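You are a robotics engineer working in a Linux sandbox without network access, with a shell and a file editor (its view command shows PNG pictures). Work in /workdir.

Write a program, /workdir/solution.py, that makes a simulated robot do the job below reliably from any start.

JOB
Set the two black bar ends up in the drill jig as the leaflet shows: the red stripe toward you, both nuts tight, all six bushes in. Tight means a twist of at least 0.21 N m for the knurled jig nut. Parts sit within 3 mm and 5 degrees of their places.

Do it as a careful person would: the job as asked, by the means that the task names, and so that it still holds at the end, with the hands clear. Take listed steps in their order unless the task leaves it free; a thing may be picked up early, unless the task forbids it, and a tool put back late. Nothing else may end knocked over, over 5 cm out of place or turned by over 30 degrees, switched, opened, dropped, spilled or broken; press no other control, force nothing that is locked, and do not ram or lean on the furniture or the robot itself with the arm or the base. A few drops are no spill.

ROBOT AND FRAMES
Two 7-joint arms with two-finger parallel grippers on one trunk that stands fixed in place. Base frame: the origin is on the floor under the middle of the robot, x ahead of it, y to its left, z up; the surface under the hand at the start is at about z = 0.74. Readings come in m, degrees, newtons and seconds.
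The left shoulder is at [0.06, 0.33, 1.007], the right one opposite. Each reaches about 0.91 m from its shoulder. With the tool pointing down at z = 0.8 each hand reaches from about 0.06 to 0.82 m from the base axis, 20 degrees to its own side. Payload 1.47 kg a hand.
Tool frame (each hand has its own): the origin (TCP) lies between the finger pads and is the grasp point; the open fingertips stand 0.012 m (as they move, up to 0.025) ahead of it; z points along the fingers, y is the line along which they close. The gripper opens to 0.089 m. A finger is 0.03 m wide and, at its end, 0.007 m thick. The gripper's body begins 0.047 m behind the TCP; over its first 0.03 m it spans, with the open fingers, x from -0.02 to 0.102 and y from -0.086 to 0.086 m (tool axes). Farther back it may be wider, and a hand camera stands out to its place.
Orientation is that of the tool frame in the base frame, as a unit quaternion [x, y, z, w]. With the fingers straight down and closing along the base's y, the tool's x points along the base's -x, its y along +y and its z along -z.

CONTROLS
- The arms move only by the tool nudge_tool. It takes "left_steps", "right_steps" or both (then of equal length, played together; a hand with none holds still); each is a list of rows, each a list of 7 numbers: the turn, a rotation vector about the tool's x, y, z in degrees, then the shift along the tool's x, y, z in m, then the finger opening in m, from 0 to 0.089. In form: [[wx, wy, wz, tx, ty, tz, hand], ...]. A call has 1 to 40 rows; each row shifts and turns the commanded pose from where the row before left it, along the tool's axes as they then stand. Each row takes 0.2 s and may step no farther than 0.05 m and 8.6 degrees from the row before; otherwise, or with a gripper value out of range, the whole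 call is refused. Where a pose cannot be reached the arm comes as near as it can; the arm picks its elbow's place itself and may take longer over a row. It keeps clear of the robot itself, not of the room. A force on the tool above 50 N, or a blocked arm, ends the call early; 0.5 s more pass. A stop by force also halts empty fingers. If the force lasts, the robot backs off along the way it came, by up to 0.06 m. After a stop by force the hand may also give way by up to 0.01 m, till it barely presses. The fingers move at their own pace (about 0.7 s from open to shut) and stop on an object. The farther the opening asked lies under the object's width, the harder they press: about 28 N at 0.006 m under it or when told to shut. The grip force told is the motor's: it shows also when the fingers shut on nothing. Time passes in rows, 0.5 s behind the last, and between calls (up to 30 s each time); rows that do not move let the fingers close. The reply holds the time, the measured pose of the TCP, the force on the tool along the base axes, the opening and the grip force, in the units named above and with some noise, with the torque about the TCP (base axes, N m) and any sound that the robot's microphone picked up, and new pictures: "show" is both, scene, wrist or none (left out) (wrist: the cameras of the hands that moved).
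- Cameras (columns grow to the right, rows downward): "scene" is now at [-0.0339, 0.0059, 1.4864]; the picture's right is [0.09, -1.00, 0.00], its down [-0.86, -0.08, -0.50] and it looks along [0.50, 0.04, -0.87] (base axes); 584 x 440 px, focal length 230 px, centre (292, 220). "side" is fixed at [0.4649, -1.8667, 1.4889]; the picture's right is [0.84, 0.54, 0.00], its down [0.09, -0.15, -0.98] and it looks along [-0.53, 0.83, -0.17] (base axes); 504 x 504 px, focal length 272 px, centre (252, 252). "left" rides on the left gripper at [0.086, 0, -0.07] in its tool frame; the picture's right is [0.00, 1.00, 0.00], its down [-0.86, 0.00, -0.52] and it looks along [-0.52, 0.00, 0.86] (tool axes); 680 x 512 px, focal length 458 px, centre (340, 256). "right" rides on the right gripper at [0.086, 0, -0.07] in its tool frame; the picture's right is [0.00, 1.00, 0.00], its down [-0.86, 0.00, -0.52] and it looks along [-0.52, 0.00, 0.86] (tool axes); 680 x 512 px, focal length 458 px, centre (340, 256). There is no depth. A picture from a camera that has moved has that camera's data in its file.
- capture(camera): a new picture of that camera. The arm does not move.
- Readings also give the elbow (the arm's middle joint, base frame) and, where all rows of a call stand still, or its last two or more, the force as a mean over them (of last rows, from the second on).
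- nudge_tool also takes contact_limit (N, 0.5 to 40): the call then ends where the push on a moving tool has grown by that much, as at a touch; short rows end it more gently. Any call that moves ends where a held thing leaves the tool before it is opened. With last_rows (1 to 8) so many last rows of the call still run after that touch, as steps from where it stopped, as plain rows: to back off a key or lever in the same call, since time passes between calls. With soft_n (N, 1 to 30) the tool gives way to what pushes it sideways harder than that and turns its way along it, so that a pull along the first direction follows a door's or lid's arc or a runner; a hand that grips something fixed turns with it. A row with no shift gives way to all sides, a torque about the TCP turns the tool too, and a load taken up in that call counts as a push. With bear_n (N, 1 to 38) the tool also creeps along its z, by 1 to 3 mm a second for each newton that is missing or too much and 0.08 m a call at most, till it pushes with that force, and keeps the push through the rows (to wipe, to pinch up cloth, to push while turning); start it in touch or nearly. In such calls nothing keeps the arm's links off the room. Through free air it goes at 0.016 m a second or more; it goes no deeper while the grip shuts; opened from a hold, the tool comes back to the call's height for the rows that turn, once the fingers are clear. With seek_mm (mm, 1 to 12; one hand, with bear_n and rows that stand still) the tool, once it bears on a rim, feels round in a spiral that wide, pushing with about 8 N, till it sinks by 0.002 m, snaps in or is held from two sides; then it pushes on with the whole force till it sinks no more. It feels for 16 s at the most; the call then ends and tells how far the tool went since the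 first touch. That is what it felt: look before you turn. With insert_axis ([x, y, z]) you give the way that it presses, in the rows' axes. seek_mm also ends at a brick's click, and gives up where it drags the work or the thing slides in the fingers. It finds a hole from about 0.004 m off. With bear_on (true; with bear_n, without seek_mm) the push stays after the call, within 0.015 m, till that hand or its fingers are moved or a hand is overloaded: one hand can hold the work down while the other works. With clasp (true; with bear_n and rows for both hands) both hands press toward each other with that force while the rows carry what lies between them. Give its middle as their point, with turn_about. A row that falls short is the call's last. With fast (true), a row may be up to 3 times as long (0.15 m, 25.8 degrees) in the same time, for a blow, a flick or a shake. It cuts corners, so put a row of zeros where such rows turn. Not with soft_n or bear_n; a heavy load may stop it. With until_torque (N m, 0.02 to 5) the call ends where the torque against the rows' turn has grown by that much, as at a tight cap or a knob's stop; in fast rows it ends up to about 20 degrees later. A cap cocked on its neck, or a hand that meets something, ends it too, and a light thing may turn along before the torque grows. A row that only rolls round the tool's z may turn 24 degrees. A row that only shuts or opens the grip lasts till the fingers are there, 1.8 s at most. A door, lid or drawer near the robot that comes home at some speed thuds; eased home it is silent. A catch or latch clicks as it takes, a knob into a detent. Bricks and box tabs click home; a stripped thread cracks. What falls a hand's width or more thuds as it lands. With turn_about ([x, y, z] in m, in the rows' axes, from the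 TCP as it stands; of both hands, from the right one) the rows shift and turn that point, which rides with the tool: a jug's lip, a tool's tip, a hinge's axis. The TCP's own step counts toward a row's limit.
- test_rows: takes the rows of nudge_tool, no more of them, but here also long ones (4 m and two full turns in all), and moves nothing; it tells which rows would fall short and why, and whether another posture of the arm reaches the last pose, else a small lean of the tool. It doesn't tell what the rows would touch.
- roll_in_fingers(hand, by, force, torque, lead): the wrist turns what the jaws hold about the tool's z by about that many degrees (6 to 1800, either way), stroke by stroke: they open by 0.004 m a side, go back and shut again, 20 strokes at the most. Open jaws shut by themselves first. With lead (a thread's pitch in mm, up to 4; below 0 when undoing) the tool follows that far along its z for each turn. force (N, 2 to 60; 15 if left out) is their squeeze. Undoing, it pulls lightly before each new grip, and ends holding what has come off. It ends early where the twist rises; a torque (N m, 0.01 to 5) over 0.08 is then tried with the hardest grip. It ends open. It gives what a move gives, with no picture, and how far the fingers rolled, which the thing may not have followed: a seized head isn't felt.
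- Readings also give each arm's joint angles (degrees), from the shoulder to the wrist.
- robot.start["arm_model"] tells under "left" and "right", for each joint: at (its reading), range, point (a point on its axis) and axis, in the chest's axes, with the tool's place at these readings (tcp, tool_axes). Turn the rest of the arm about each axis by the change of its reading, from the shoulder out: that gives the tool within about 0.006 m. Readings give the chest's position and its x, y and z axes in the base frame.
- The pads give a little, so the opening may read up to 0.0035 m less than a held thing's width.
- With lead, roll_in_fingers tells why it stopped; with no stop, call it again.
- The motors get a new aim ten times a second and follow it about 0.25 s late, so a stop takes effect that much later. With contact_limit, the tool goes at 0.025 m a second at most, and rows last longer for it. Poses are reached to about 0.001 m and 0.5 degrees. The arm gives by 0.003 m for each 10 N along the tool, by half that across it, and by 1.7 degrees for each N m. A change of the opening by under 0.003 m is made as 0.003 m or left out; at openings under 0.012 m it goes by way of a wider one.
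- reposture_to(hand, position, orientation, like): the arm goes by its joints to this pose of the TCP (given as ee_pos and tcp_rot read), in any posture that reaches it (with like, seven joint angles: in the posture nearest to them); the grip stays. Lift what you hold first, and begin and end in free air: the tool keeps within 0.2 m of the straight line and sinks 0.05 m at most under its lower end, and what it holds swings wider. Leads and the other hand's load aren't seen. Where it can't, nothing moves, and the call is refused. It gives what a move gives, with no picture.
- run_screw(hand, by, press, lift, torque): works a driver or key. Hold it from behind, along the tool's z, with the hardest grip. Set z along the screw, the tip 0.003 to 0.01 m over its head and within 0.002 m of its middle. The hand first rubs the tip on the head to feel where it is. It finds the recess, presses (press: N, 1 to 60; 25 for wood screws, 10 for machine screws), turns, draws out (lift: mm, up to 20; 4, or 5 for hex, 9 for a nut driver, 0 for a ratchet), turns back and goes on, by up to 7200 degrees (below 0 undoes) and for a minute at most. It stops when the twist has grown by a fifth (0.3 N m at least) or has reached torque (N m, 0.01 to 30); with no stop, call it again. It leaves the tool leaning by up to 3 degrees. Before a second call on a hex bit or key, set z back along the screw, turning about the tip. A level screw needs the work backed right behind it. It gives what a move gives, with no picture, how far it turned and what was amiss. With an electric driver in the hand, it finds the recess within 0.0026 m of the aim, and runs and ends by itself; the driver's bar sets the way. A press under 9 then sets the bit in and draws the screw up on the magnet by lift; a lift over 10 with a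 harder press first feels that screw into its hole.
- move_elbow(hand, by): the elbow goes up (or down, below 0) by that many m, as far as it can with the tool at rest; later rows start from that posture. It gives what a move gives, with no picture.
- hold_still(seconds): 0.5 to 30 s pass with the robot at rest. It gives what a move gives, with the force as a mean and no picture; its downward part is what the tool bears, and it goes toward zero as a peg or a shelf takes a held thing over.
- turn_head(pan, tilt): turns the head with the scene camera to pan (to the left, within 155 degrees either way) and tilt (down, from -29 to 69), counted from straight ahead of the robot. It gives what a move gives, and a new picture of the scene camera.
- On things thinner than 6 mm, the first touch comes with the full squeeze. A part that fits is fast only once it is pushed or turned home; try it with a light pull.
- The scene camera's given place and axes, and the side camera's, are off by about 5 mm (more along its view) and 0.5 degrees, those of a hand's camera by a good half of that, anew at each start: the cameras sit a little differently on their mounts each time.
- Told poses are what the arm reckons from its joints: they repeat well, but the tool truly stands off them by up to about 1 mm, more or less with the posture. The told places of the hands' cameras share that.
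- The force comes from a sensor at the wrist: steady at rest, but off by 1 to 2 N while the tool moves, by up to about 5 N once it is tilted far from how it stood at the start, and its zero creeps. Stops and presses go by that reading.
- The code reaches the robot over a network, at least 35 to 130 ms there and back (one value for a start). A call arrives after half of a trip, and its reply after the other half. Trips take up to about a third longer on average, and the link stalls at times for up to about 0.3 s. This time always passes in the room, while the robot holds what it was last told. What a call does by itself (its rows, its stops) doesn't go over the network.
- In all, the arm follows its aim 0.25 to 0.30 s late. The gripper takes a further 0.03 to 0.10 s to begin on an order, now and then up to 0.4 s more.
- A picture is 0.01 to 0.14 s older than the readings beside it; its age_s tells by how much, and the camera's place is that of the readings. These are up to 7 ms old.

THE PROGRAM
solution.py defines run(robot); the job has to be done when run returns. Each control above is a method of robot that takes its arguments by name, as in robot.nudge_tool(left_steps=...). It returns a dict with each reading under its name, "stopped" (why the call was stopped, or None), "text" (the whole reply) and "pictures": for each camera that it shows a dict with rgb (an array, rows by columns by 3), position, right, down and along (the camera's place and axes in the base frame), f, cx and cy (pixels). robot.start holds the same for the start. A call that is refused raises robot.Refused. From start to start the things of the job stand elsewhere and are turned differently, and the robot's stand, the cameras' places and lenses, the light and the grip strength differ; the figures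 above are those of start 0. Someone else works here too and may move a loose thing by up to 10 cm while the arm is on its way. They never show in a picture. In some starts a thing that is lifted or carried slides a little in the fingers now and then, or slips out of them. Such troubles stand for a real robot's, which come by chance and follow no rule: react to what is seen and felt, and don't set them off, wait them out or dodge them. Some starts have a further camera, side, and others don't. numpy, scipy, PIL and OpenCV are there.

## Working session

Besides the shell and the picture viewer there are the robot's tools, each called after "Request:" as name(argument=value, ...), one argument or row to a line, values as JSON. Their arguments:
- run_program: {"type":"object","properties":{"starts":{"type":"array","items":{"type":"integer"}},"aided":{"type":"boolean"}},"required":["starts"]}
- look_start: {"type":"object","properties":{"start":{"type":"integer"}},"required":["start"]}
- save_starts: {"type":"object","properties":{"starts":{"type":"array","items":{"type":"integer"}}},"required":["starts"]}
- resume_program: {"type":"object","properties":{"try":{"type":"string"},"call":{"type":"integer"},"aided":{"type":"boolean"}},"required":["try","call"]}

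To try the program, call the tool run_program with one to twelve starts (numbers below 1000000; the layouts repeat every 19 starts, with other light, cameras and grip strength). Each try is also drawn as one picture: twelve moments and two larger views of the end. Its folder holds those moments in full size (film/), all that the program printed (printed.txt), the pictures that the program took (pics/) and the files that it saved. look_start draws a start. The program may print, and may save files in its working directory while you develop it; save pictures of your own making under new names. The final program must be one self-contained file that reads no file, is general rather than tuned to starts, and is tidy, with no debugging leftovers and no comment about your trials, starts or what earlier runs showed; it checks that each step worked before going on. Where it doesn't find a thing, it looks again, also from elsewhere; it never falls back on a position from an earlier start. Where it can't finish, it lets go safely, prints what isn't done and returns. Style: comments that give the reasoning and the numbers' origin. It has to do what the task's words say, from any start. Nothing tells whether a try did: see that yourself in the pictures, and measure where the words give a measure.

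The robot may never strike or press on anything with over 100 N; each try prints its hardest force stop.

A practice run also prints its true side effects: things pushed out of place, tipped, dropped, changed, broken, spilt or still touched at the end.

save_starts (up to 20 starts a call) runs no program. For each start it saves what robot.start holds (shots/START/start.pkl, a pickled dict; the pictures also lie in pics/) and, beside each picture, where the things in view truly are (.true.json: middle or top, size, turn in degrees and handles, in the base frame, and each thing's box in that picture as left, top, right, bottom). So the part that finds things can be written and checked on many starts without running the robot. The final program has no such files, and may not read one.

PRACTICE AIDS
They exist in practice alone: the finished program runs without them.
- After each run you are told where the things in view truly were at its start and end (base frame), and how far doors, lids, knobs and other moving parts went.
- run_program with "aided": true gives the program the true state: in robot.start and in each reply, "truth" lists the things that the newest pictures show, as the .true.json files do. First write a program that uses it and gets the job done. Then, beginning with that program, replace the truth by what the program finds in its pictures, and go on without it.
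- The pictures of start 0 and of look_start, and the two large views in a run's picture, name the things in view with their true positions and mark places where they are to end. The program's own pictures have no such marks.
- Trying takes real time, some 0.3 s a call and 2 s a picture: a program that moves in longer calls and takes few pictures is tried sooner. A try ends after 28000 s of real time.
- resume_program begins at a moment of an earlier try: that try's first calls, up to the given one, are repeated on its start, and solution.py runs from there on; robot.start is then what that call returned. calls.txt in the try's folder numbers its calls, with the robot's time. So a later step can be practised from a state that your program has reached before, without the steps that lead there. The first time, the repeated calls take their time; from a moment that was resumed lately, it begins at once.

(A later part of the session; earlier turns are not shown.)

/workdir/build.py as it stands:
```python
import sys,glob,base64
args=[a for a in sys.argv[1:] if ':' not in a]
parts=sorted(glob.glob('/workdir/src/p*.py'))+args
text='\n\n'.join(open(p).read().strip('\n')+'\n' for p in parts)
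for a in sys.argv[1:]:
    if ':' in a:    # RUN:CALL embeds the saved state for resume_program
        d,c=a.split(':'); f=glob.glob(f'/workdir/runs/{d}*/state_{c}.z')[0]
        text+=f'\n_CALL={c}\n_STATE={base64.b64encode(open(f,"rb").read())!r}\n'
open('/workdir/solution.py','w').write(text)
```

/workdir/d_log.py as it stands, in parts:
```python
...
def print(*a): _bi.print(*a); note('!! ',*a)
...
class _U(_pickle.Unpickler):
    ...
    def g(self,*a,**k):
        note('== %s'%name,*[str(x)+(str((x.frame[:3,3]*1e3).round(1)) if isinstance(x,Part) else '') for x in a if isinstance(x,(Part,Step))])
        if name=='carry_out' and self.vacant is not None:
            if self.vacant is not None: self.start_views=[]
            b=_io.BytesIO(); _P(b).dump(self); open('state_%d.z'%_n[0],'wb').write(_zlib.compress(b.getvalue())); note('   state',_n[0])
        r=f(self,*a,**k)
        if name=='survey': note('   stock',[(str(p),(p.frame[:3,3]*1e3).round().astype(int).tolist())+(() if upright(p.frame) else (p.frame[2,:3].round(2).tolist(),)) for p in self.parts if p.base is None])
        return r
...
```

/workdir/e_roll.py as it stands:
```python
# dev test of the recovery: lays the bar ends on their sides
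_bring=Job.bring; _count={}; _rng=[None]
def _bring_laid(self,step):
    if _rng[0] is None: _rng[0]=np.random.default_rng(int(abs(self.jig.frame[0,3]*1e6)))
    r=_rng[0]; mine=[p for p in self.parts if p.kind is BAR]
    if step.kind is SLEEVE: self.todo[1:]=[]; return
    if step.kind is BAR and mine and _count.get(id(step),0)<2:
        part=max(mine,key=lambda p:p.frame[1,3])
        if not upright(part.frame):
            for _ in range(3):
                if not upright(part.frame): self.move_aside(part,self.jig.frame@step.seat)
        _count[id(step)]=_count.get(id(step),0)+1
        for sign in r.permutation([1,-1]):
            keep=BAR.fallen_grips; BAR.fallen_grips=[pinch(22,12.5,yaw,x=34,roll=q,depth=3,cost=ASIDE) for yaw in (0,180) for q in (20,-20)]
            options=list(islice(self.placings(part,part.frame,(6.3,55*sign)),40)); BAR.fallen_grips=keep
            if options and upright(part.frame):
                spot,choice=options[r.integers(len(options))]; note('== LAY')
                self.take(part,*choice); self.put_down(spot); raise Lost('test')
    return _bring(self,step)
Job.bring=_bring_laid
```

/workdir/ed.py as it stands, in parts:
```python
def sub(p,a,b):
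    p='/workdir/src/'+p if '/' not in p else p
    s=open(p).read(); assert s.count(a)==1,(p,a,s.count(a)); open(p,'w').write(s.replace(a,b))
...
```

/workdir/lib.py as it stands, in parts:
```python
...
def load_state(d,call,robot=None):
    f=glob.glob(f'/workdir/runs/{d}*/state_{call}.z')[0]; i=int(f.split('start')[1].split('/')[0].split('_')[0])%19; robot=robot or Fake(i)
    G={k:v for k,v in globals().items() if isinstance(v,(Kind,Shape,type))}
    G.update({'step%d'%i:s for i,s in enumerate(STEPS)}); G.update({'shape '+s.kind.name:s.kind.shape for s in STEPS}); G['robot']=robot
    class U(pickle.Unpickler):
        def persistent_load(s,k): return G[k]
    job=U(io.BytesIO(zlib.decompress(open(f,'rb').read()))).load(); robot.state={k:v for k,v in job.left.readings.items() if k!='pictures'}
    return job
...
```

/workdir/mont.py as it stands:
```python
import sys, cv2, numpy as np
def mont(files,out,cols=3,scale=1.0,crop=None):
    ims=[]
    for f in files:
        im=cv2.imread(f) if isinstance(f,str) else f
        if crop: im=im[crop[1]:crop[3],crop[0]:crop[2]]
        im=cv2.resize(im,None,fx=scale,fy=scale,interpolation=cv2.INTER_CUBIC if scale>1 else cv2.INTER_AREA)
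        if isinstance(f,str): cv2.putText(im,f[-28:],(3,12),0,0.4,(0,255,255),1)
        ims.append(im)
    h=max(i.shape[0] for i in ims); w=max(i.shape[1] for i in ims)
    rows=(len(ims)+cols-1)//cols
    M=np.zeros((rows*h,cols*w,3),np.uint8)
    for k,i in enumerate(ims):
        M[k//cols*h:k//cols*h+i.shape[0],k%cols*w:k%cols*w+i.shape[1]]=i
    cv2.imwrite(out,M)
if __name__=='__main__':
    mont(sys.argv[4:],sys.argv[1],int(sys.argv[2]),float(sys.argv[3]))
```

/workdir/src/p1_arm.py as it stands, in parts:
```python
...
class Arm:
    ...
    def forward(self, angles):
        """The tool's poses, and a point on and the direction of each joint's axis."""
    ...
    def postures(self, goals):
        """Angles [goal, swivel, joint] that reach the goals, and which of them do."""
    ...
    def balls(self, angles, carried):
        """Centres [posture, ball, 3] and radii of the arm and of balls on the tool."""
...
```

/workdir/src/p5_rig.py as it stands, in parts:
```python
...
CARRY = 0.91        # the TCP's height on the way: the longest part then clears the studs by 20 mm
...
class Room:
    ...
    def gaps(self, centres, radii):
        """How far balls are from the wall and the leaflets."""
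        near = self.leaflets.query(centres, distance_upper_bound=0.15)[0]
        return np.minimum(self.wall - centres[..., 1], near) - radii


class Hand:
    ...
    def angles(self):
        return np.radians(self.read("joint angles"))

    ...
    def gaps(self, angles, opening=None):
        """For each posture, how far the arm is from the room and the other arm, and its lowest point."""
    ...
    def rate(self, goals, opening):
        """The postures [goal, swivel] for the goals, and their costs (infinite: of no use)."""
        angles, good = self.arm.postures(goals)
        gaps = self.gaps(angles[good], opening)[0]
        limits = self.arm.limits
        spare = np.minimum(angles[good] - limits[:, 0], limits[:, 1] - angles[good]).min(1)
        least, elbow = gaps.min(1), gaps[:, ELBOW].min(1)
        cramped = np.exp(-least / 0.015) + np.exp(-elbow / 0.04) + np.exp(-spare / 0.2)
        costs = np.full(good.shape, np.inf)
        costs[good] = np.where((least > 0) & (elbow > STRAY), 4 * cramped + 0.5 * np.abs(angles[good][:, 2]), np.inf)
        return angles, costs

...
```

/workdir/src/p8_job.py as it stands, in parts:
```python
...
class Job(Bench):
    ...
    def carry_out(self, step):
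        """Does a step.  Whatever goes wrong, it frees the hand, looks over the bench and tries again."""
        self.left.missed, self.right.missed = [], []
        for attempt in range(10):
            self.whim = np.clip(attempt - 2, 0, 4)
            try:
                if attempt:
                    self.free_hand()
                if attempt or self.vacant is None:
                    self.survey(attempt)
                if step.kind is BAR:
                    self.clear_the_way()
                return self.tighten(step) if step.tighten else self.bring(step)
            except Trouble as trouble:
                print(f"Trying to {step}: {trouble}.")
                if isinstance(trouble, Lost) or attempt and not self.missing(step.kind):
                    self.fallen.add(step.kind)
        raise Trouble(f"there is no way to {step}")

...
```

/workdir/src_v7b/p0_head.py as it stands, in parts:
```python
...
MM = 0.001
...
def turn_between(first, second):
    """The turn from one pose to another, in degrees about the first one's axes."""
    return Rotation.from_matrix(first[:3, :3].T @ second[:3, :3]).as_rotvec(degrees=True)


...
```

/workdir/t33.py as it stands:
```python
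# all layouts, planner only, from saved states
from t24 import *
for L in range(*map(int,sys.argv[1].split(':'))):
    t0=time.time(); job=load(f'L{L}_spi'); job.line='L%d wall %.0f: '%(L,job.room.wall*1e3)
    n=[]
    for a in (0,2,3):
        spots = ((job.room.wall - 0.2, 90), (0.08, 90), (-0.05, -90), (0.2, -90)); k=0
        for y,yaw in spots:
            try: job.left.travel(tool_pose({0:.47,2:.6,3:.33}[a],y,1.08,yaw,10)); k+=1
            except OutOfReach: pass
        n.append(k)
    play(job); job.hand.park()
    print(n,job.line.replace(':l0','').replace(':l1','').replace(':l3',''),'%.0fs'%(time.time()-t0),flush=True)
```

```bash
cd /workdir && n=$(grep -n "was blocked" runs/034_start81/log.txt | head -1 | cut -d: -f1); sed -n "$((n-22)),$((n+8))p" runs/034_start81/log.txt | grep -v "^  f" | cut -c1-230; echo; n=$(grep -n "no clear way" runs/034_start70/log.txt | head -1 | cut -d: -f1); sed -n "$((n-30)),$((n+8))p" runs/034_start70/log.txt | grep -v "^  f" | cut -c1-200;  grep -c REFUSED runs/034*/log.txt; grep -h TIGHT runs/034*/log.txt | awk '{print $3,$4}' | sort -k2 -n | uniq -c | head -8
```

```text
   c122 l nudge1 {'show': 'wrist'} t236 [402.1 404.  862.4] F [0.  0.8 0.2] w28.8 q3 -20  
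   TIGHT ball 11 5 call 122
   c123 l nudge8 {'contact_limit': 6} t238 [390.8 398.7 826.3] F [0.3 0.8 0.2] w28.8 q3 -20  
   TIGHT ball 11 11 call 123
   c124 l nudge1 {'show': 'wrist'} t239 [390.4 398.7 826.3] F [0.1 0.9 0. ] w28.8 q3 -20  
   TIGHT ball 11 11 call 124
   c125 l nudge1  t240 [391.3 398.7 826.3] F [-0.3  0.5  0.5] w28.8 q3 -20  
   TIGHT ball 11 11 call 125
   c126 l nudge19 {'contact_limit': 6} t244 [373.  388.9 772.6] F [-0.2  0.8  0.1] w28.8 q3 -19  
   TIGHT ball 11 20 call 126
   c127 l nudge2  t245 [373.7 389.4 772.8] F [-0.2  0.4  0. ] w22.0 q3 -19  
   TIGHT ball 11 20 call 127
   c128 l nudge5  t247 [373.7 389.3 791.2] F [ 0.2  0.6 -0.8] w22.0 q3 -19  
   TIGHT ball 11 21 call 128
   c129 l nudge5  t248 [373.7 389.2 909.8] F [-0.1  0.4 -1.1] w22.0 q3 -18  
   TIGHT ball 11 21 call 129
== put_down
   c130 l repos  t252 [386.3 380.4 905. ] F [ 0.1 -0.1 -0.9] w22.0 q [ 11. -20. -19. 146.  -7.  58. -28.] like [ 40.  13. -40. 115.  -5.  88.  58.] STOP stopped (left hand): the arm was blocked (forearm on something outside); the 
   TIGHT ball 5 12 call 130
!!  Trying to put in the left bar end: the left arm was stopped on its way: stopped (left hand): the arm was blocked (forearm on something outside); the commanded pose is now the measured one.
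== free_hand
   c131 l nudge1  t252 [386.1 380.2 910.1] F [ 0.3 -0.1 -0.9] w22.0 q3 -19  {'hardest press of base, trunk or arm so far': '63 N', 'stops so far': 1}
   TIGHT ball 5 11 call 131
== put_down
   c132 l repos  t257 [572.9 215.6 910.1] F [ 0.3 -0.3 -1.7] w22.0 q [ 51.   4. -38. 130.  -2.  27. 105.] like [ 53.   4. -40. 130.  -1.  27. 105.]  {'hardest press of base, trunk or arm so far': '63 N', 'stops so far': 1}
   c133 l nudge24 {'contact_limit': 6} t262 [571.6 215.4 792.2] F [ 0.4 -0.8 -2. ] w22.0 q3 -22  {'hardest press of base, trunk or arm so far': '63 N', 'stops so far': 1}

   c196 l nudge24 {'contact_limit': 6} t460 [479.3 287.6 794.1] F [-0.2  0.  -0.6] w22.0 q3 0  
   c197 l nudge1 {'show': 'wrist'} t460 [479.4 287.7 794.3] F [ 0.   0.  -0.4] w22.0 q3 0  
   c198 l nudge4  t463 [480.2 288.3 781.1] F [-0.3 -0.5 -1.2] w22.0 q3 1  
   c199 l nudge14 {'contact_limit': 2.5} t465 [480.2 288.5 774.7] F [-0.2 -0.4  0.3] w22.0 q3 1 STOP stopped in row 10 (left hand): TOUCH 
   c200 l nudge2  t466 [480.2 288.6 774.8] F [ 0.2 -0.6 -0.1] w28.8 q3 2  
   c201 l nudge6  t468 [478.2 290.5 800.3] F [-0.2 -0.1 -0.4] w28.8 q3 1  
   c202 l nudge5  t470 [477.1 289.9 910.2] F [-0.5 -0.5 -0.2] w28.8 q3 0  
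== move_aside bar end[440.  240.  756.2]
== reach_for bar end[440.  240.  756.2]
   c203 l nudge2  t474 [477.3 289.6 910. ] F [-0.3 -0.5 -0.1] w28.8 q3 0  
!!  Trying to put in the left bar end: the left arm finds no clear way to [0.54 0.33 0.91].
== free_hand
   c204 l nudge2  t476 [477.3 289.6 910. ] F [-0.4 -0.6  0. ] w36.0 q3 0  
== survey
   c205 l nudge2  t478 [477.3 289.7 910. ] F [-0.3 -0.5 -0.1] w88.8 q3 0  
   c206 l repos  t481 [ 470.1  298.6 1080.5] F [ 0.2 -0.7 -0.4] w88.8 q [ -45.  -17.   37.  112.   20.   84. -102.] like [ -49.  -18.   40.  112.   21.   84. -103.]  
   c207 l nudge1 {'show': 'wrist'} t482 [ 470.2  298.7 1080.3] F [ 0.  -0.7 -0.6] w88.8 q3 37  
   c208 l repos  t485 [ 470.4   80.9 1079.5] F [-0.2 -0.4 -0.2] w88.8 q [-37.  -8.  60. 104.  17.  77. -71.] like [-37.  -8.  60. 104.  17.  77. -70.]  
   c209 l nudge1 {'show': 'wrist'} t486 [ 469.6   79.5 1079.9] F [-0.3 -0.4 -0.2] w88.8 q3 60  
runs/034_start70/log.txt:21
runs/034_start76/log.txt:0
runs/034_start78/log.txt:17
runs/034_start81/log.txt:0
      2 11 -7
      3 11 -6
      2 11 -5
      1 11 5
      1 4 6
      1 11 7
      2 4 7
      2 4 8
```

```bash
cd /workdir && export OPENBLAS_NUM_THREADS=1 && grep -E " c12[0-1] " runs/034_start81/log.txt | cut -c1-200; grep -B1 -E "TIGHT ball 11 -" runs/034*/log.txt | grep " c[0-9]" | head -3 | cut -c1-220; cat > t42.py <<'E'
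from lib import *
f=sorted(glob.glob('runs/034_start81/state_*.z'),key=lambda s:int(s.split('_')[-1][:-2])); print(f)
job=load_state('034_start81',int(f[3].split('_')[-1][:-2])); L=job.left; print(job.room.wall)
a=np.radians([11,-20,-19,146,-7,58,-28.]); b=np.radians([40,13,-40,115,-5,88,58.])
Q=np.linspace(a,b,11); c,r=L.balls(Q,.022); g=job.room.gaps(c,r)
print((g[:,:13]*1e3).round().astype(int)); print(L.arm.forward(Q)[0][:,:3,3].round(3))
E
python3 t42.py; sed -n '126,134p' runs/034_start81/calls.txt
```

```text
   c120 l repos  t231 [372.8 390.3 909.9] F [0.  1.  0.2] w28.8 q [  7.  -9. -19. 135.   0.  74. -76.] like [  8.  -9. -20. 134.   0.  74. -76.]  
   c121 l nudge12 {'contact_limit': 6} t234 [402.4 403.6 862.3] F [-0.4  0.4  0. ] w28.8 q3 -20  
runs/034_start78/log.txt-   c206 l nudge5  t493 [506.5 414.1 777.6] F [-1.1 -1.3  0.3] w22.1 q3 -6  
runs/034_start78/log.txt-   c207 l nudge14 {'contact_limit': 2.5} t495 [506.7 414.3 772.7] F [-1.1 -1.4  0.9] w22.1 q3 -6 STOP stopped in row 8 (left hand): TOUCH 
runs/034_start78/log.txt-   c208 l nudge2  t497 [506.7 414.3 772.7] F [-1.1 -1.3  1. ] w29.5 q3 -6  
['runs/034_start81/state_49.z', 'runs/034_start81/state_72.z', 'runs/034_start81/state_95.z', 'runs/034_start81/state_116.z', 'runs/034_start81/state_292.z', 'runs/034_start81/state_459.z']
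0.5010000000000009
[[ 81  41  98 114  15  12  64  71 123 126  57  58  73]
 [ 81  42  97 113  14  13  65  72 125 128  59  60  75]
 [ 81  43  97 115  16  15  67  75 128 131  62  64  78]
 [ 81  44  99 118  19  20  72  79 132 135  66  68  81]
 [ 81  47 102 123  23  26  78  85 137 140  71  73  86]
 [ 81  49 106 129  30  35  86  93 144 147  78  80  91]
 [ 81  53 111 137  38  45  96 102 153 155  86  88  97]
 [ 81  57 117 147  47  57 107 113 163 164  95  97 104]
 [ 81  62 124 158  58  71 120 125 174 175 106 107 112]
 [ 81  67 132 169  70  86 135 139 187 187 119 119 121]
 [ 81  73 141 182  83 103 151 154 201 201 134 133 132]]
[[0.386 0.379 0.904]
 [0.388 0.377 0.902]
 [0.391 0.376 0.9  ]
 [0.393 0.375 0.899]
 [0.396 0.374 0.898]
 [0.399 0.373 0.898]
 [0.402 0.371 0.899]
 [0.406 0.37  0.9  ]
 [0.41  0.368 0.902]
 [0.414 0.365 0.905]
 [0.418 0.361 0.91 ]]
126 244.0 s nudge_tool
127 245.2 s nudge_tool
128 246.8 s nudge_tool
129 248.3 s nudge_tool
130 251.5 s reposture_to
131 252.3 s nudge_tool
132 256.9 s reposture_to
133 262.3 s nudge_tool
134 263.0 s nudge_tool
```

```bash
cd /workdir && export OPENBLAS_NUM_THREADS=1 && cat >> t42.py <<'E'
a0=np.radians([7,-9,-18,135,0,74,-76.]); Q=np.linspace(a0,b,11); c,r=L.balls(Q,.022); g=job.room.gaps(c,r); T=L.arm.forward(Q)[0]
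print('true start'); print(np.c_[(g[:,[4,5,11]]*1e3).round(),(T[:,:3,3]*1e3).round(),T[:,:3,2].round(2)])
S=L.arm.forward(a[None])[0][0]; print(S[:3,2], turn_between(T[0],T[-1]), turn_between(T[0],S))
E
python3 t42.py | sed -n '/true start/,$p'
```

```text
true start
[[ 27.    25.    30.   370.   384.   906.    -0.33  -0.11  -0.94]
 [ 27.    26.    36.   374.   382.   905.    -0.36  -0.09  -0.93]
 [ 28.    29.    44.   378.   380.   903.    -0.39  -0.07  -0.92]
 [ 31.    34.    52.   383.   378.   903.    -0.42  -0.05  -0.91]
 [ 35.    40.    61.   387.   376.   902.    -0.45  -0.02  -0.9 ]
 [ 40.    47.    70.   392.   374.   902.    -0.47   0.01  -0.88]
 [ 47.    56.    81.   397.   372.   902.    -0.49   0.05  -0.87]
 [ 54.    66.    92.   402.   370.   903.    -0.51   0.09  -0.86]
 [ 63.    77.   105.   407.   367.   904.    -0.52   0.13  -0.84]
 [ 73.    89.   118.   412.   365.   907.    -0.53   0.17  -0.83]
 [ 83.   103.   133.   418.   361.   910.    -0.54   0.21  -0.81]]
[-0.082  -0.0177 -0.9965] [  22.2277  -18.2653 -125.7743] [ 14.7117   6.7061 -40.2243]
```

```bash
cd /workdir && export OPENBLAS_NUM_THREADS=1 && for s in 70 78; do grep -n -E "REFUSED|no clear|^== (reach_for|put_down|move_aside) ?(bar|$)|left the fing" runs/034_start$s/log.txt | cut -d: -f2- | cut -c1-110 | uniq -c; echo; done
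```

```text
      1 == put_down
      1 == reach_for bar end[493.8 375.  740.5]
      1 == put_down
      1 == move_aside bar end[579.  337.1 756.4]
      1 == reach_for bar end[579.  337.1 756.4]
      1 == put_down
      1 == move_aside bar end[440.  240.  756.2]
      1 == reach_for bar end[440.  240.  756.2]
      1 !!  Trying to put in the left bar end: the left arm finds no clear way to [0.54 0.33 0.91].
      1 == move_aside bar end[439.8 239.5 756.4]
      1 == reach_for bar end[439.8 239.5 756.4]
      1 == put_down
     10    REFUSED reposture_to it found no way there; nothing moved
      1 !!  Trying to put in the left bar end: the left arm finds no clear way to [0.51 0.36 0.91].
      1 == put_down
      1 == move_aside bar end[439.5 240.5 756.3]
      1 == reach_for bar end[439.5 240.5 756.3]
      1 == put_down
      1 !!  Trying to put in the left bar end: the left arm finds no clear way to [0.51 0.36 0.91].
      1 == put_down
      1 == move_aside bar end[437.9 238.5 756.6]
      1 == reach_for bar end[437.9 238.5 756.6]
      1 == put_down
     10    REFUSED reposture_to it found no way there; nothing moved
      1 !!  Trying to put in the left bar end: the left arm finds no clear way to [0.55 0.34 0.91].
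      1 == put_down
      1 == move_aside bar end[439.2 240.2 756.3]
      1 == reach_for bar end[439.2 240.2 756.3]
      1 == put_down
      1 == reach_for bar end[660.  280.  740.5]
      1 == put_down
      1 == move_aside bar end[518.5 321.1 756.3]
      1 == reach_for bar end[518.5 321.1 756.3]
      1 == put_down
      1 == reach_for bar end[460.  300.  740.5]
      1 == reach_for bar end[ 404.2 -217.2  741. ]
      1 == put_down
      1 == move_aside bar end[419.9 301.  756.6]
      1 == reach_for bar end[419.9 301.  756.6]
      1 == put_down
      1 == move_aside bar end[440.  240.  756.2]
      1 == reach_for bar end[440.  240.  756.2]
      1 == put_down
      1 == reach_for bar end[460.  300.  740.5]
      1 == put_down
      1    REFUSED reposture_to it found no way there; nothing moved
      1 == move_aside bar end[402.3 281.1 756.3]
      1 == reach_for bar end[402.3 281.1 756.3]
      1 == put_down
      1 == move_aside bar end[440.  240.  756.2]
      1 == reach_for bar end[440.  240.  756.2]
      1 !!  Trying to put in the right bar end: the left arm finds no clear way to [0.54 0.33 0.91].
      1 == move_aside bar end[439.2 240.8 756.6]
      1 == reach_for bar end[439.2 240.8 756.6]
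      1 == put_down
      1 == reach_for bar end[620.  300.  740.5]

      1 == reach_for bar end[582.2 350.3 740.1]
      1 == put_down
      1 == move_aside bar end[500.5 380.3 756.4]
      1 == reach_for bar end[500.5 380.3 756.4]
      1 == put_down
      1 == move_aside bar end[600.  320.  756.2]
      1 == reach_for bar end[600.  320.  756.2]
      1 == put_down
     15    REFUSED reposture_to it found no way there; nothing moved
      1 !!  Trying to put in the left bar end: the left arm finds no clear way to [0.51 0.38 0.91].
      1 == put_down
      1 == move_aside bar end[599.  318.3 756.9]
      1 == reach_for bar end[599.  318.3 756.9]
      1 == put_down
      2    REFUSED reposture_to it found no way there; nothing moved
      1 == reach_for bar end[660.  320.  740.5]
      1 == put_down
      1 == move_aside bar end[678.6 319.2 756.5]
      1 == reach_for bar end[678.6 319.2 756.5]
      1 !!  Trying to put in the left bar end: the bar end has left the fingers.
      1 == move_aside bar end[700.7 310.4 741.1]
      1 == reach_for bar end[700.7 310.4 741.1]
      1 == put_down
      1 == reach_for bar end[560.  340.  740.5]
      1 !!  Trying to put in the left bar end: the bar end has left the fingers.
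      1 == move_aside bar end[582.7 313.8 757.2]
      1 == reach_for bar end[582.7 313.8 757.2]
      1 == put_down
      1 == move_aside bar end[600.  320.  756.2]
      1 == reach_for bar end[600.  320.  756.2]
      1 == put_down
      1 == reach_for bar end[620.  320.  740.5]
      1 == reach_for bar end[483.4 -68.4 741.3]
      1 == put_down
      1 == move_aside bar end[616.4 -42.4 756.3]
      1 == reach_for bar end[616.4 -42.4 756.3]
      1 == put_down
      1 == move_aside bar end[600.  320.  756.2]
      1 == reach_for bar end[600.  320.  756.2]
      1 == put_down
      1 == reach_for bar end[620.  320.  740.5]
      1 == put_down
      1 == move_aside bar end[618.  335.8 756.4]
      1 == reach_for bar end[618.  335.8 756.4]
      1 == put_down
      1 == reach_for bar end[600.  -20.  740.5]
      1 !!  Trying to put in the right bar end: the bar end has left the fingers.
      1 == move_aside bar end[607.8 162.2 775.1]
      1 == reach_for bar end[607.8 162.2 775.1]
      1 == put_down
      1 == reach_for bar end[560.  -20.  740.5]
```

```bash
cd /workdir && python3 - <<'E'
from ed import *
sub('src/p5_rig.py','''        angles, good = self.arm.postures(goals)
        gaps = self.gaps(angles[good], opening)[0]
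''','''        angles, good = self.arm.postures(goals)
        # Lower poses are reached by rows; by its joints the robot won't fold an elbow by over 165 degrees.
        good &= (angles[..., 3] < np.radians(165)) | (np.array(goals)[:, None, 2, 3] < CARRY - MM)
        gaps = self.gaps(angles[good], opening)[0]
''')
sub('src/p8_job.py','for attempt in range(10):','for attempt in range(15):')
E
export OPENBLAS_NUM_THREADS=1; (python3 t33.py 0:10 > o1.txt 2>&1 &) ; python3 t33.py 10:19 > o5.txt 2>&1; sleep 45; cat o5.txt >> o1.txt; diff <(sed 's/ [0-9]*s$//' o1.txt) <(sed 's/ [0-9]*s$//' o3.txt) && echo same
```

```text
same
```

```bash
cd /workdir && export OPENBLAS_NUM_THREADS=1; (timeout 540 python3 t29.py 0:65 > o2.txt 2>&1 &) ; timeout 540 python3 t26.py 300:400 > o4.txt 2>&1; sleep 5; wc -l o2.txt o4.txt; cat o2.txt o4.txt | grep -v " ok " | cut -c1-200;  cat o2.txt | grep "\[" | cut -c1-200
```

```text
   52 o2.txt
   71 o4.txt
  123 total
```

```bash
cd /workdir && pkill -f "t2[69].py"; awk 'length>120' src/*.py; python3 build.py d_log.py e_roll.py
```

```text
(no output)
```

Request:
run_program(
  starts=[70,78],
)

```text
start 70: the program ran to its end; ended at 1646 s after 605 calls; force stops 0; side effects: none; picture: runs/035_start70/film.png
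truly, at the start (base frame, m): jig bridge plate middle [0.396, -0.009, 0.746], turned -82.0 degrees; jig spigot middle [0.31, 0.219, 0.77], turned -95.0 degrees; jig saddle middle [0.454, 0.206, 0.754], turned 171.0 degrees; black bar end middle [0.465, 0.327, 0.763], turned -121.0 degrees; jig sleeve middle [0.552, 0.262, 0.757], turned -85.0 degrees; thick washer middle [0.315, 0.274, 0.772], turned -95.0 degrees; middle drill bush middle [0.303, 0.129, 0.762], turned -95.0 degrees; small drill bush middle [0.306, 0.169, 0.762], turned -95.0 degrees; jig spigot middle [0.287, -0.08, 0.77], turned -95.0 degrees; jig saddle middle [0.613, -0.082, 0.754], turned 131.0 degrees; black bar end middle [0.459, -0.203, 0.763], turned 14.0 degrees; jig sleeve middle [0.629, -0.197, 0.757], turned 108.0 degrees; thick washer middle [0.282, -0.135, 0.772], turned -95.0 degrees; knurled jig nut middle [0.623, 0.074, 0.748], turned -29.0 degrees; knurled jig nut middle [0.503, -0.106, 0.748], turned 42.0 degrees; jig parts block middle [0.298, 0.07, 0.757], turned -95.0 degrees
truly, at the end (base frame, m): jig bridge plate middle [0.396, -0.009, 0.746], turned -82.0 degrees; jig spigot middle [0.47, 0.095, 0.768], turned -120.0 degrees; jig saddle middle [0.522, 0.095, 0.766], turned 90.0 degrees; black bar end middle [0.526, 0.095, 0.794], turned 0.0 degrees; jig sleeve middle [0.552, 0.262, 0.757], turned -85.0 degrees; thick washer middle [0.314, 0.274, 0.772], turned -94.0 degrees; large drill bush middle [0.3, 0.09, 0.762], turned -94.0 degrees; middle drill bush middle [0.303, 0.13, 0.762], turned -94.0 degrees; small drill bush middle [0.306, 0.169, 0.762], turned -94.0 degrees; jig spigot middle [0.47, 0.025, 0.768], turned -60.0 degrees; jig saddle middle [0.522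, 0.025, 0.766], turned 90.0 degrees; black bar end middle [0.526, 0.025, 0.794], turned 0.0 degrees; jig sleeve middle [0.629, -0.197, 0.757], turned 108.0 degrees; thick washer middle [0.282, -0.135, 0.772], turned -94.0 degrees; large drill bush middle [0.297, 0.05, 0.762], turned -94.0 degrees; middle drill bush middle [0.294, 0.01, 0.762], turned -94.0 degrees
Trying to put in the left bar end: test.
Trying to put in the left bar end: the left arm finds no clear way to [0.54 0.33 0.91].
Trying to put in the left bar end: the left arm finds no clear way to [0.51 0.36 0.91].
Trying to put in the left bar end: test.
Trying to put in the right bar end: test.
Trying to put in the right bar end: test.

start 78: the program ran to its end; ended at 1284 s after 493 calls; force stops 0; side effects: none; picture: runs/035_start78/film.png
truly, at the start (base frame, m): jig bridge plate middle [0.431, 0.17, 0.746], turned -103.0 degrees; jig spigot middle [0.337, 0.363, 0.77], turned -89.0 degrees; jig saddle middle [0.441, 0.343, 0.754], turned 170.0 degrees; black bar end middle [0.607, 0.403, 0.763], turned 65.0 degrees; jig sleeve middle [0.684, 0.138, 0.757], turned -60.0 degrees; thick washer middle [0.336, 0.418, 0.772], turned -89.0 degrees; large drill bush middle [0.338, 0.233, 0.762], turned -89.0 degrees; middle drill bush middle [0.338, 0.273, 0.762], turned -89.0 degrees; small drill bush middle [0.337, 0.313, 0.762], turned -89.0 degrees; jig saddle middle [0.607, 0.012, 0.754], turned -18.0 degrees; black bar end middle [0.541, -0.068, 0.763], turned 0.0 degrees; jig sleeve middle [0.382, -0.085, 0.757], turned -49.0 degrees; large drill bush middle [0.339, 0.193, 0.762], turned -89.0 degrees; knurled jig nut middle [0.415, 0.413, 0.748], turned 170.0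 degrees; knurled jig nut middle [0.442, 0.027, 0.748], turned -51.0 degrees; jig parts block middle [0.338, 0.213, 0.757], turned -89.0 degrees
truly, at the end (base frame, m): jig bridge plate middle [0.431, 0.17, 0.746], turned -103.0 degrees; jig spigot middle [0.52, 0.195, 0.768], turned -135.0 degrees; jig saddle middle [0.572, 0.195, 0.766], turned 90.0 degrees; black bar end middle [0.576, 0.195, 0.794], turned 0.0 degrees; jig sleeve middle [0.684, 0.138, 0.757], turned -60.0 degrees; large drill bush middle [0.338, 0.233, 0.762], turned -89.0 degrees; middle drill bush middle [0.337, 0.273, 0.762], turned -89.0 degrees; small drill bush middle [0.337, 0.313, 0.762], turned -89.0 degrees; jig spigot middle [0.52, 0.125, 0.768], turned -60.0 degrees; jig saddle middle [0.572, 0.125, 0.766], turned -90.0 degrees; black bar end middle [0.576, 0.125, 0.794], turned 0.0 degrees; jig sleeve middle [0.382, -0.085, 0.757], turned -49.0 degrees; thick washer middle [0.34, 0.008, 0.772], turned -89.0 degrees; large drill bush middle [0.338, 0.193, 0.762], turned -89.0 degrees; middle drill bush middle [0.339, 0.153, 0.762], turned -89.0 degrees; small drill bush middle [0.339, 0.113, 0.762], turned -89.0 degrees
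Trying to put in the left bar end: the bar end isn't where it was.
Trying to put in the left bar end: test.
Trying to put in the left bar end: the left arm finds no clear way to [0.51 0.34 0.91].
Trying to put in the right bar end: test.
Trying to put in the right bar end: test.
Trying to put in the right bar end: the bar end has left the fingers.
```

```bash
cd /workdir && grep -c REFUSED runs/035*/log.txt; grep -l "hardest press" runs/035*/log.txt; python3 build.py && cp solution.py final_v8.py && rm -rf src_v8 && cp -r src src_v8 && python3 -m pyflakes solution.py 2>&1 | head; python3 -c "import solution" && grep -n -i -E "open\(|pickle|truth|debug|note\(|start [0-9]|runs/" solution.py; wc -l solution.py
```

```text
runs/035_start70/log.txt:10
runs/035_start78/log.txt:15
python3.13: No module named pyflakes
1931 solution.py
```

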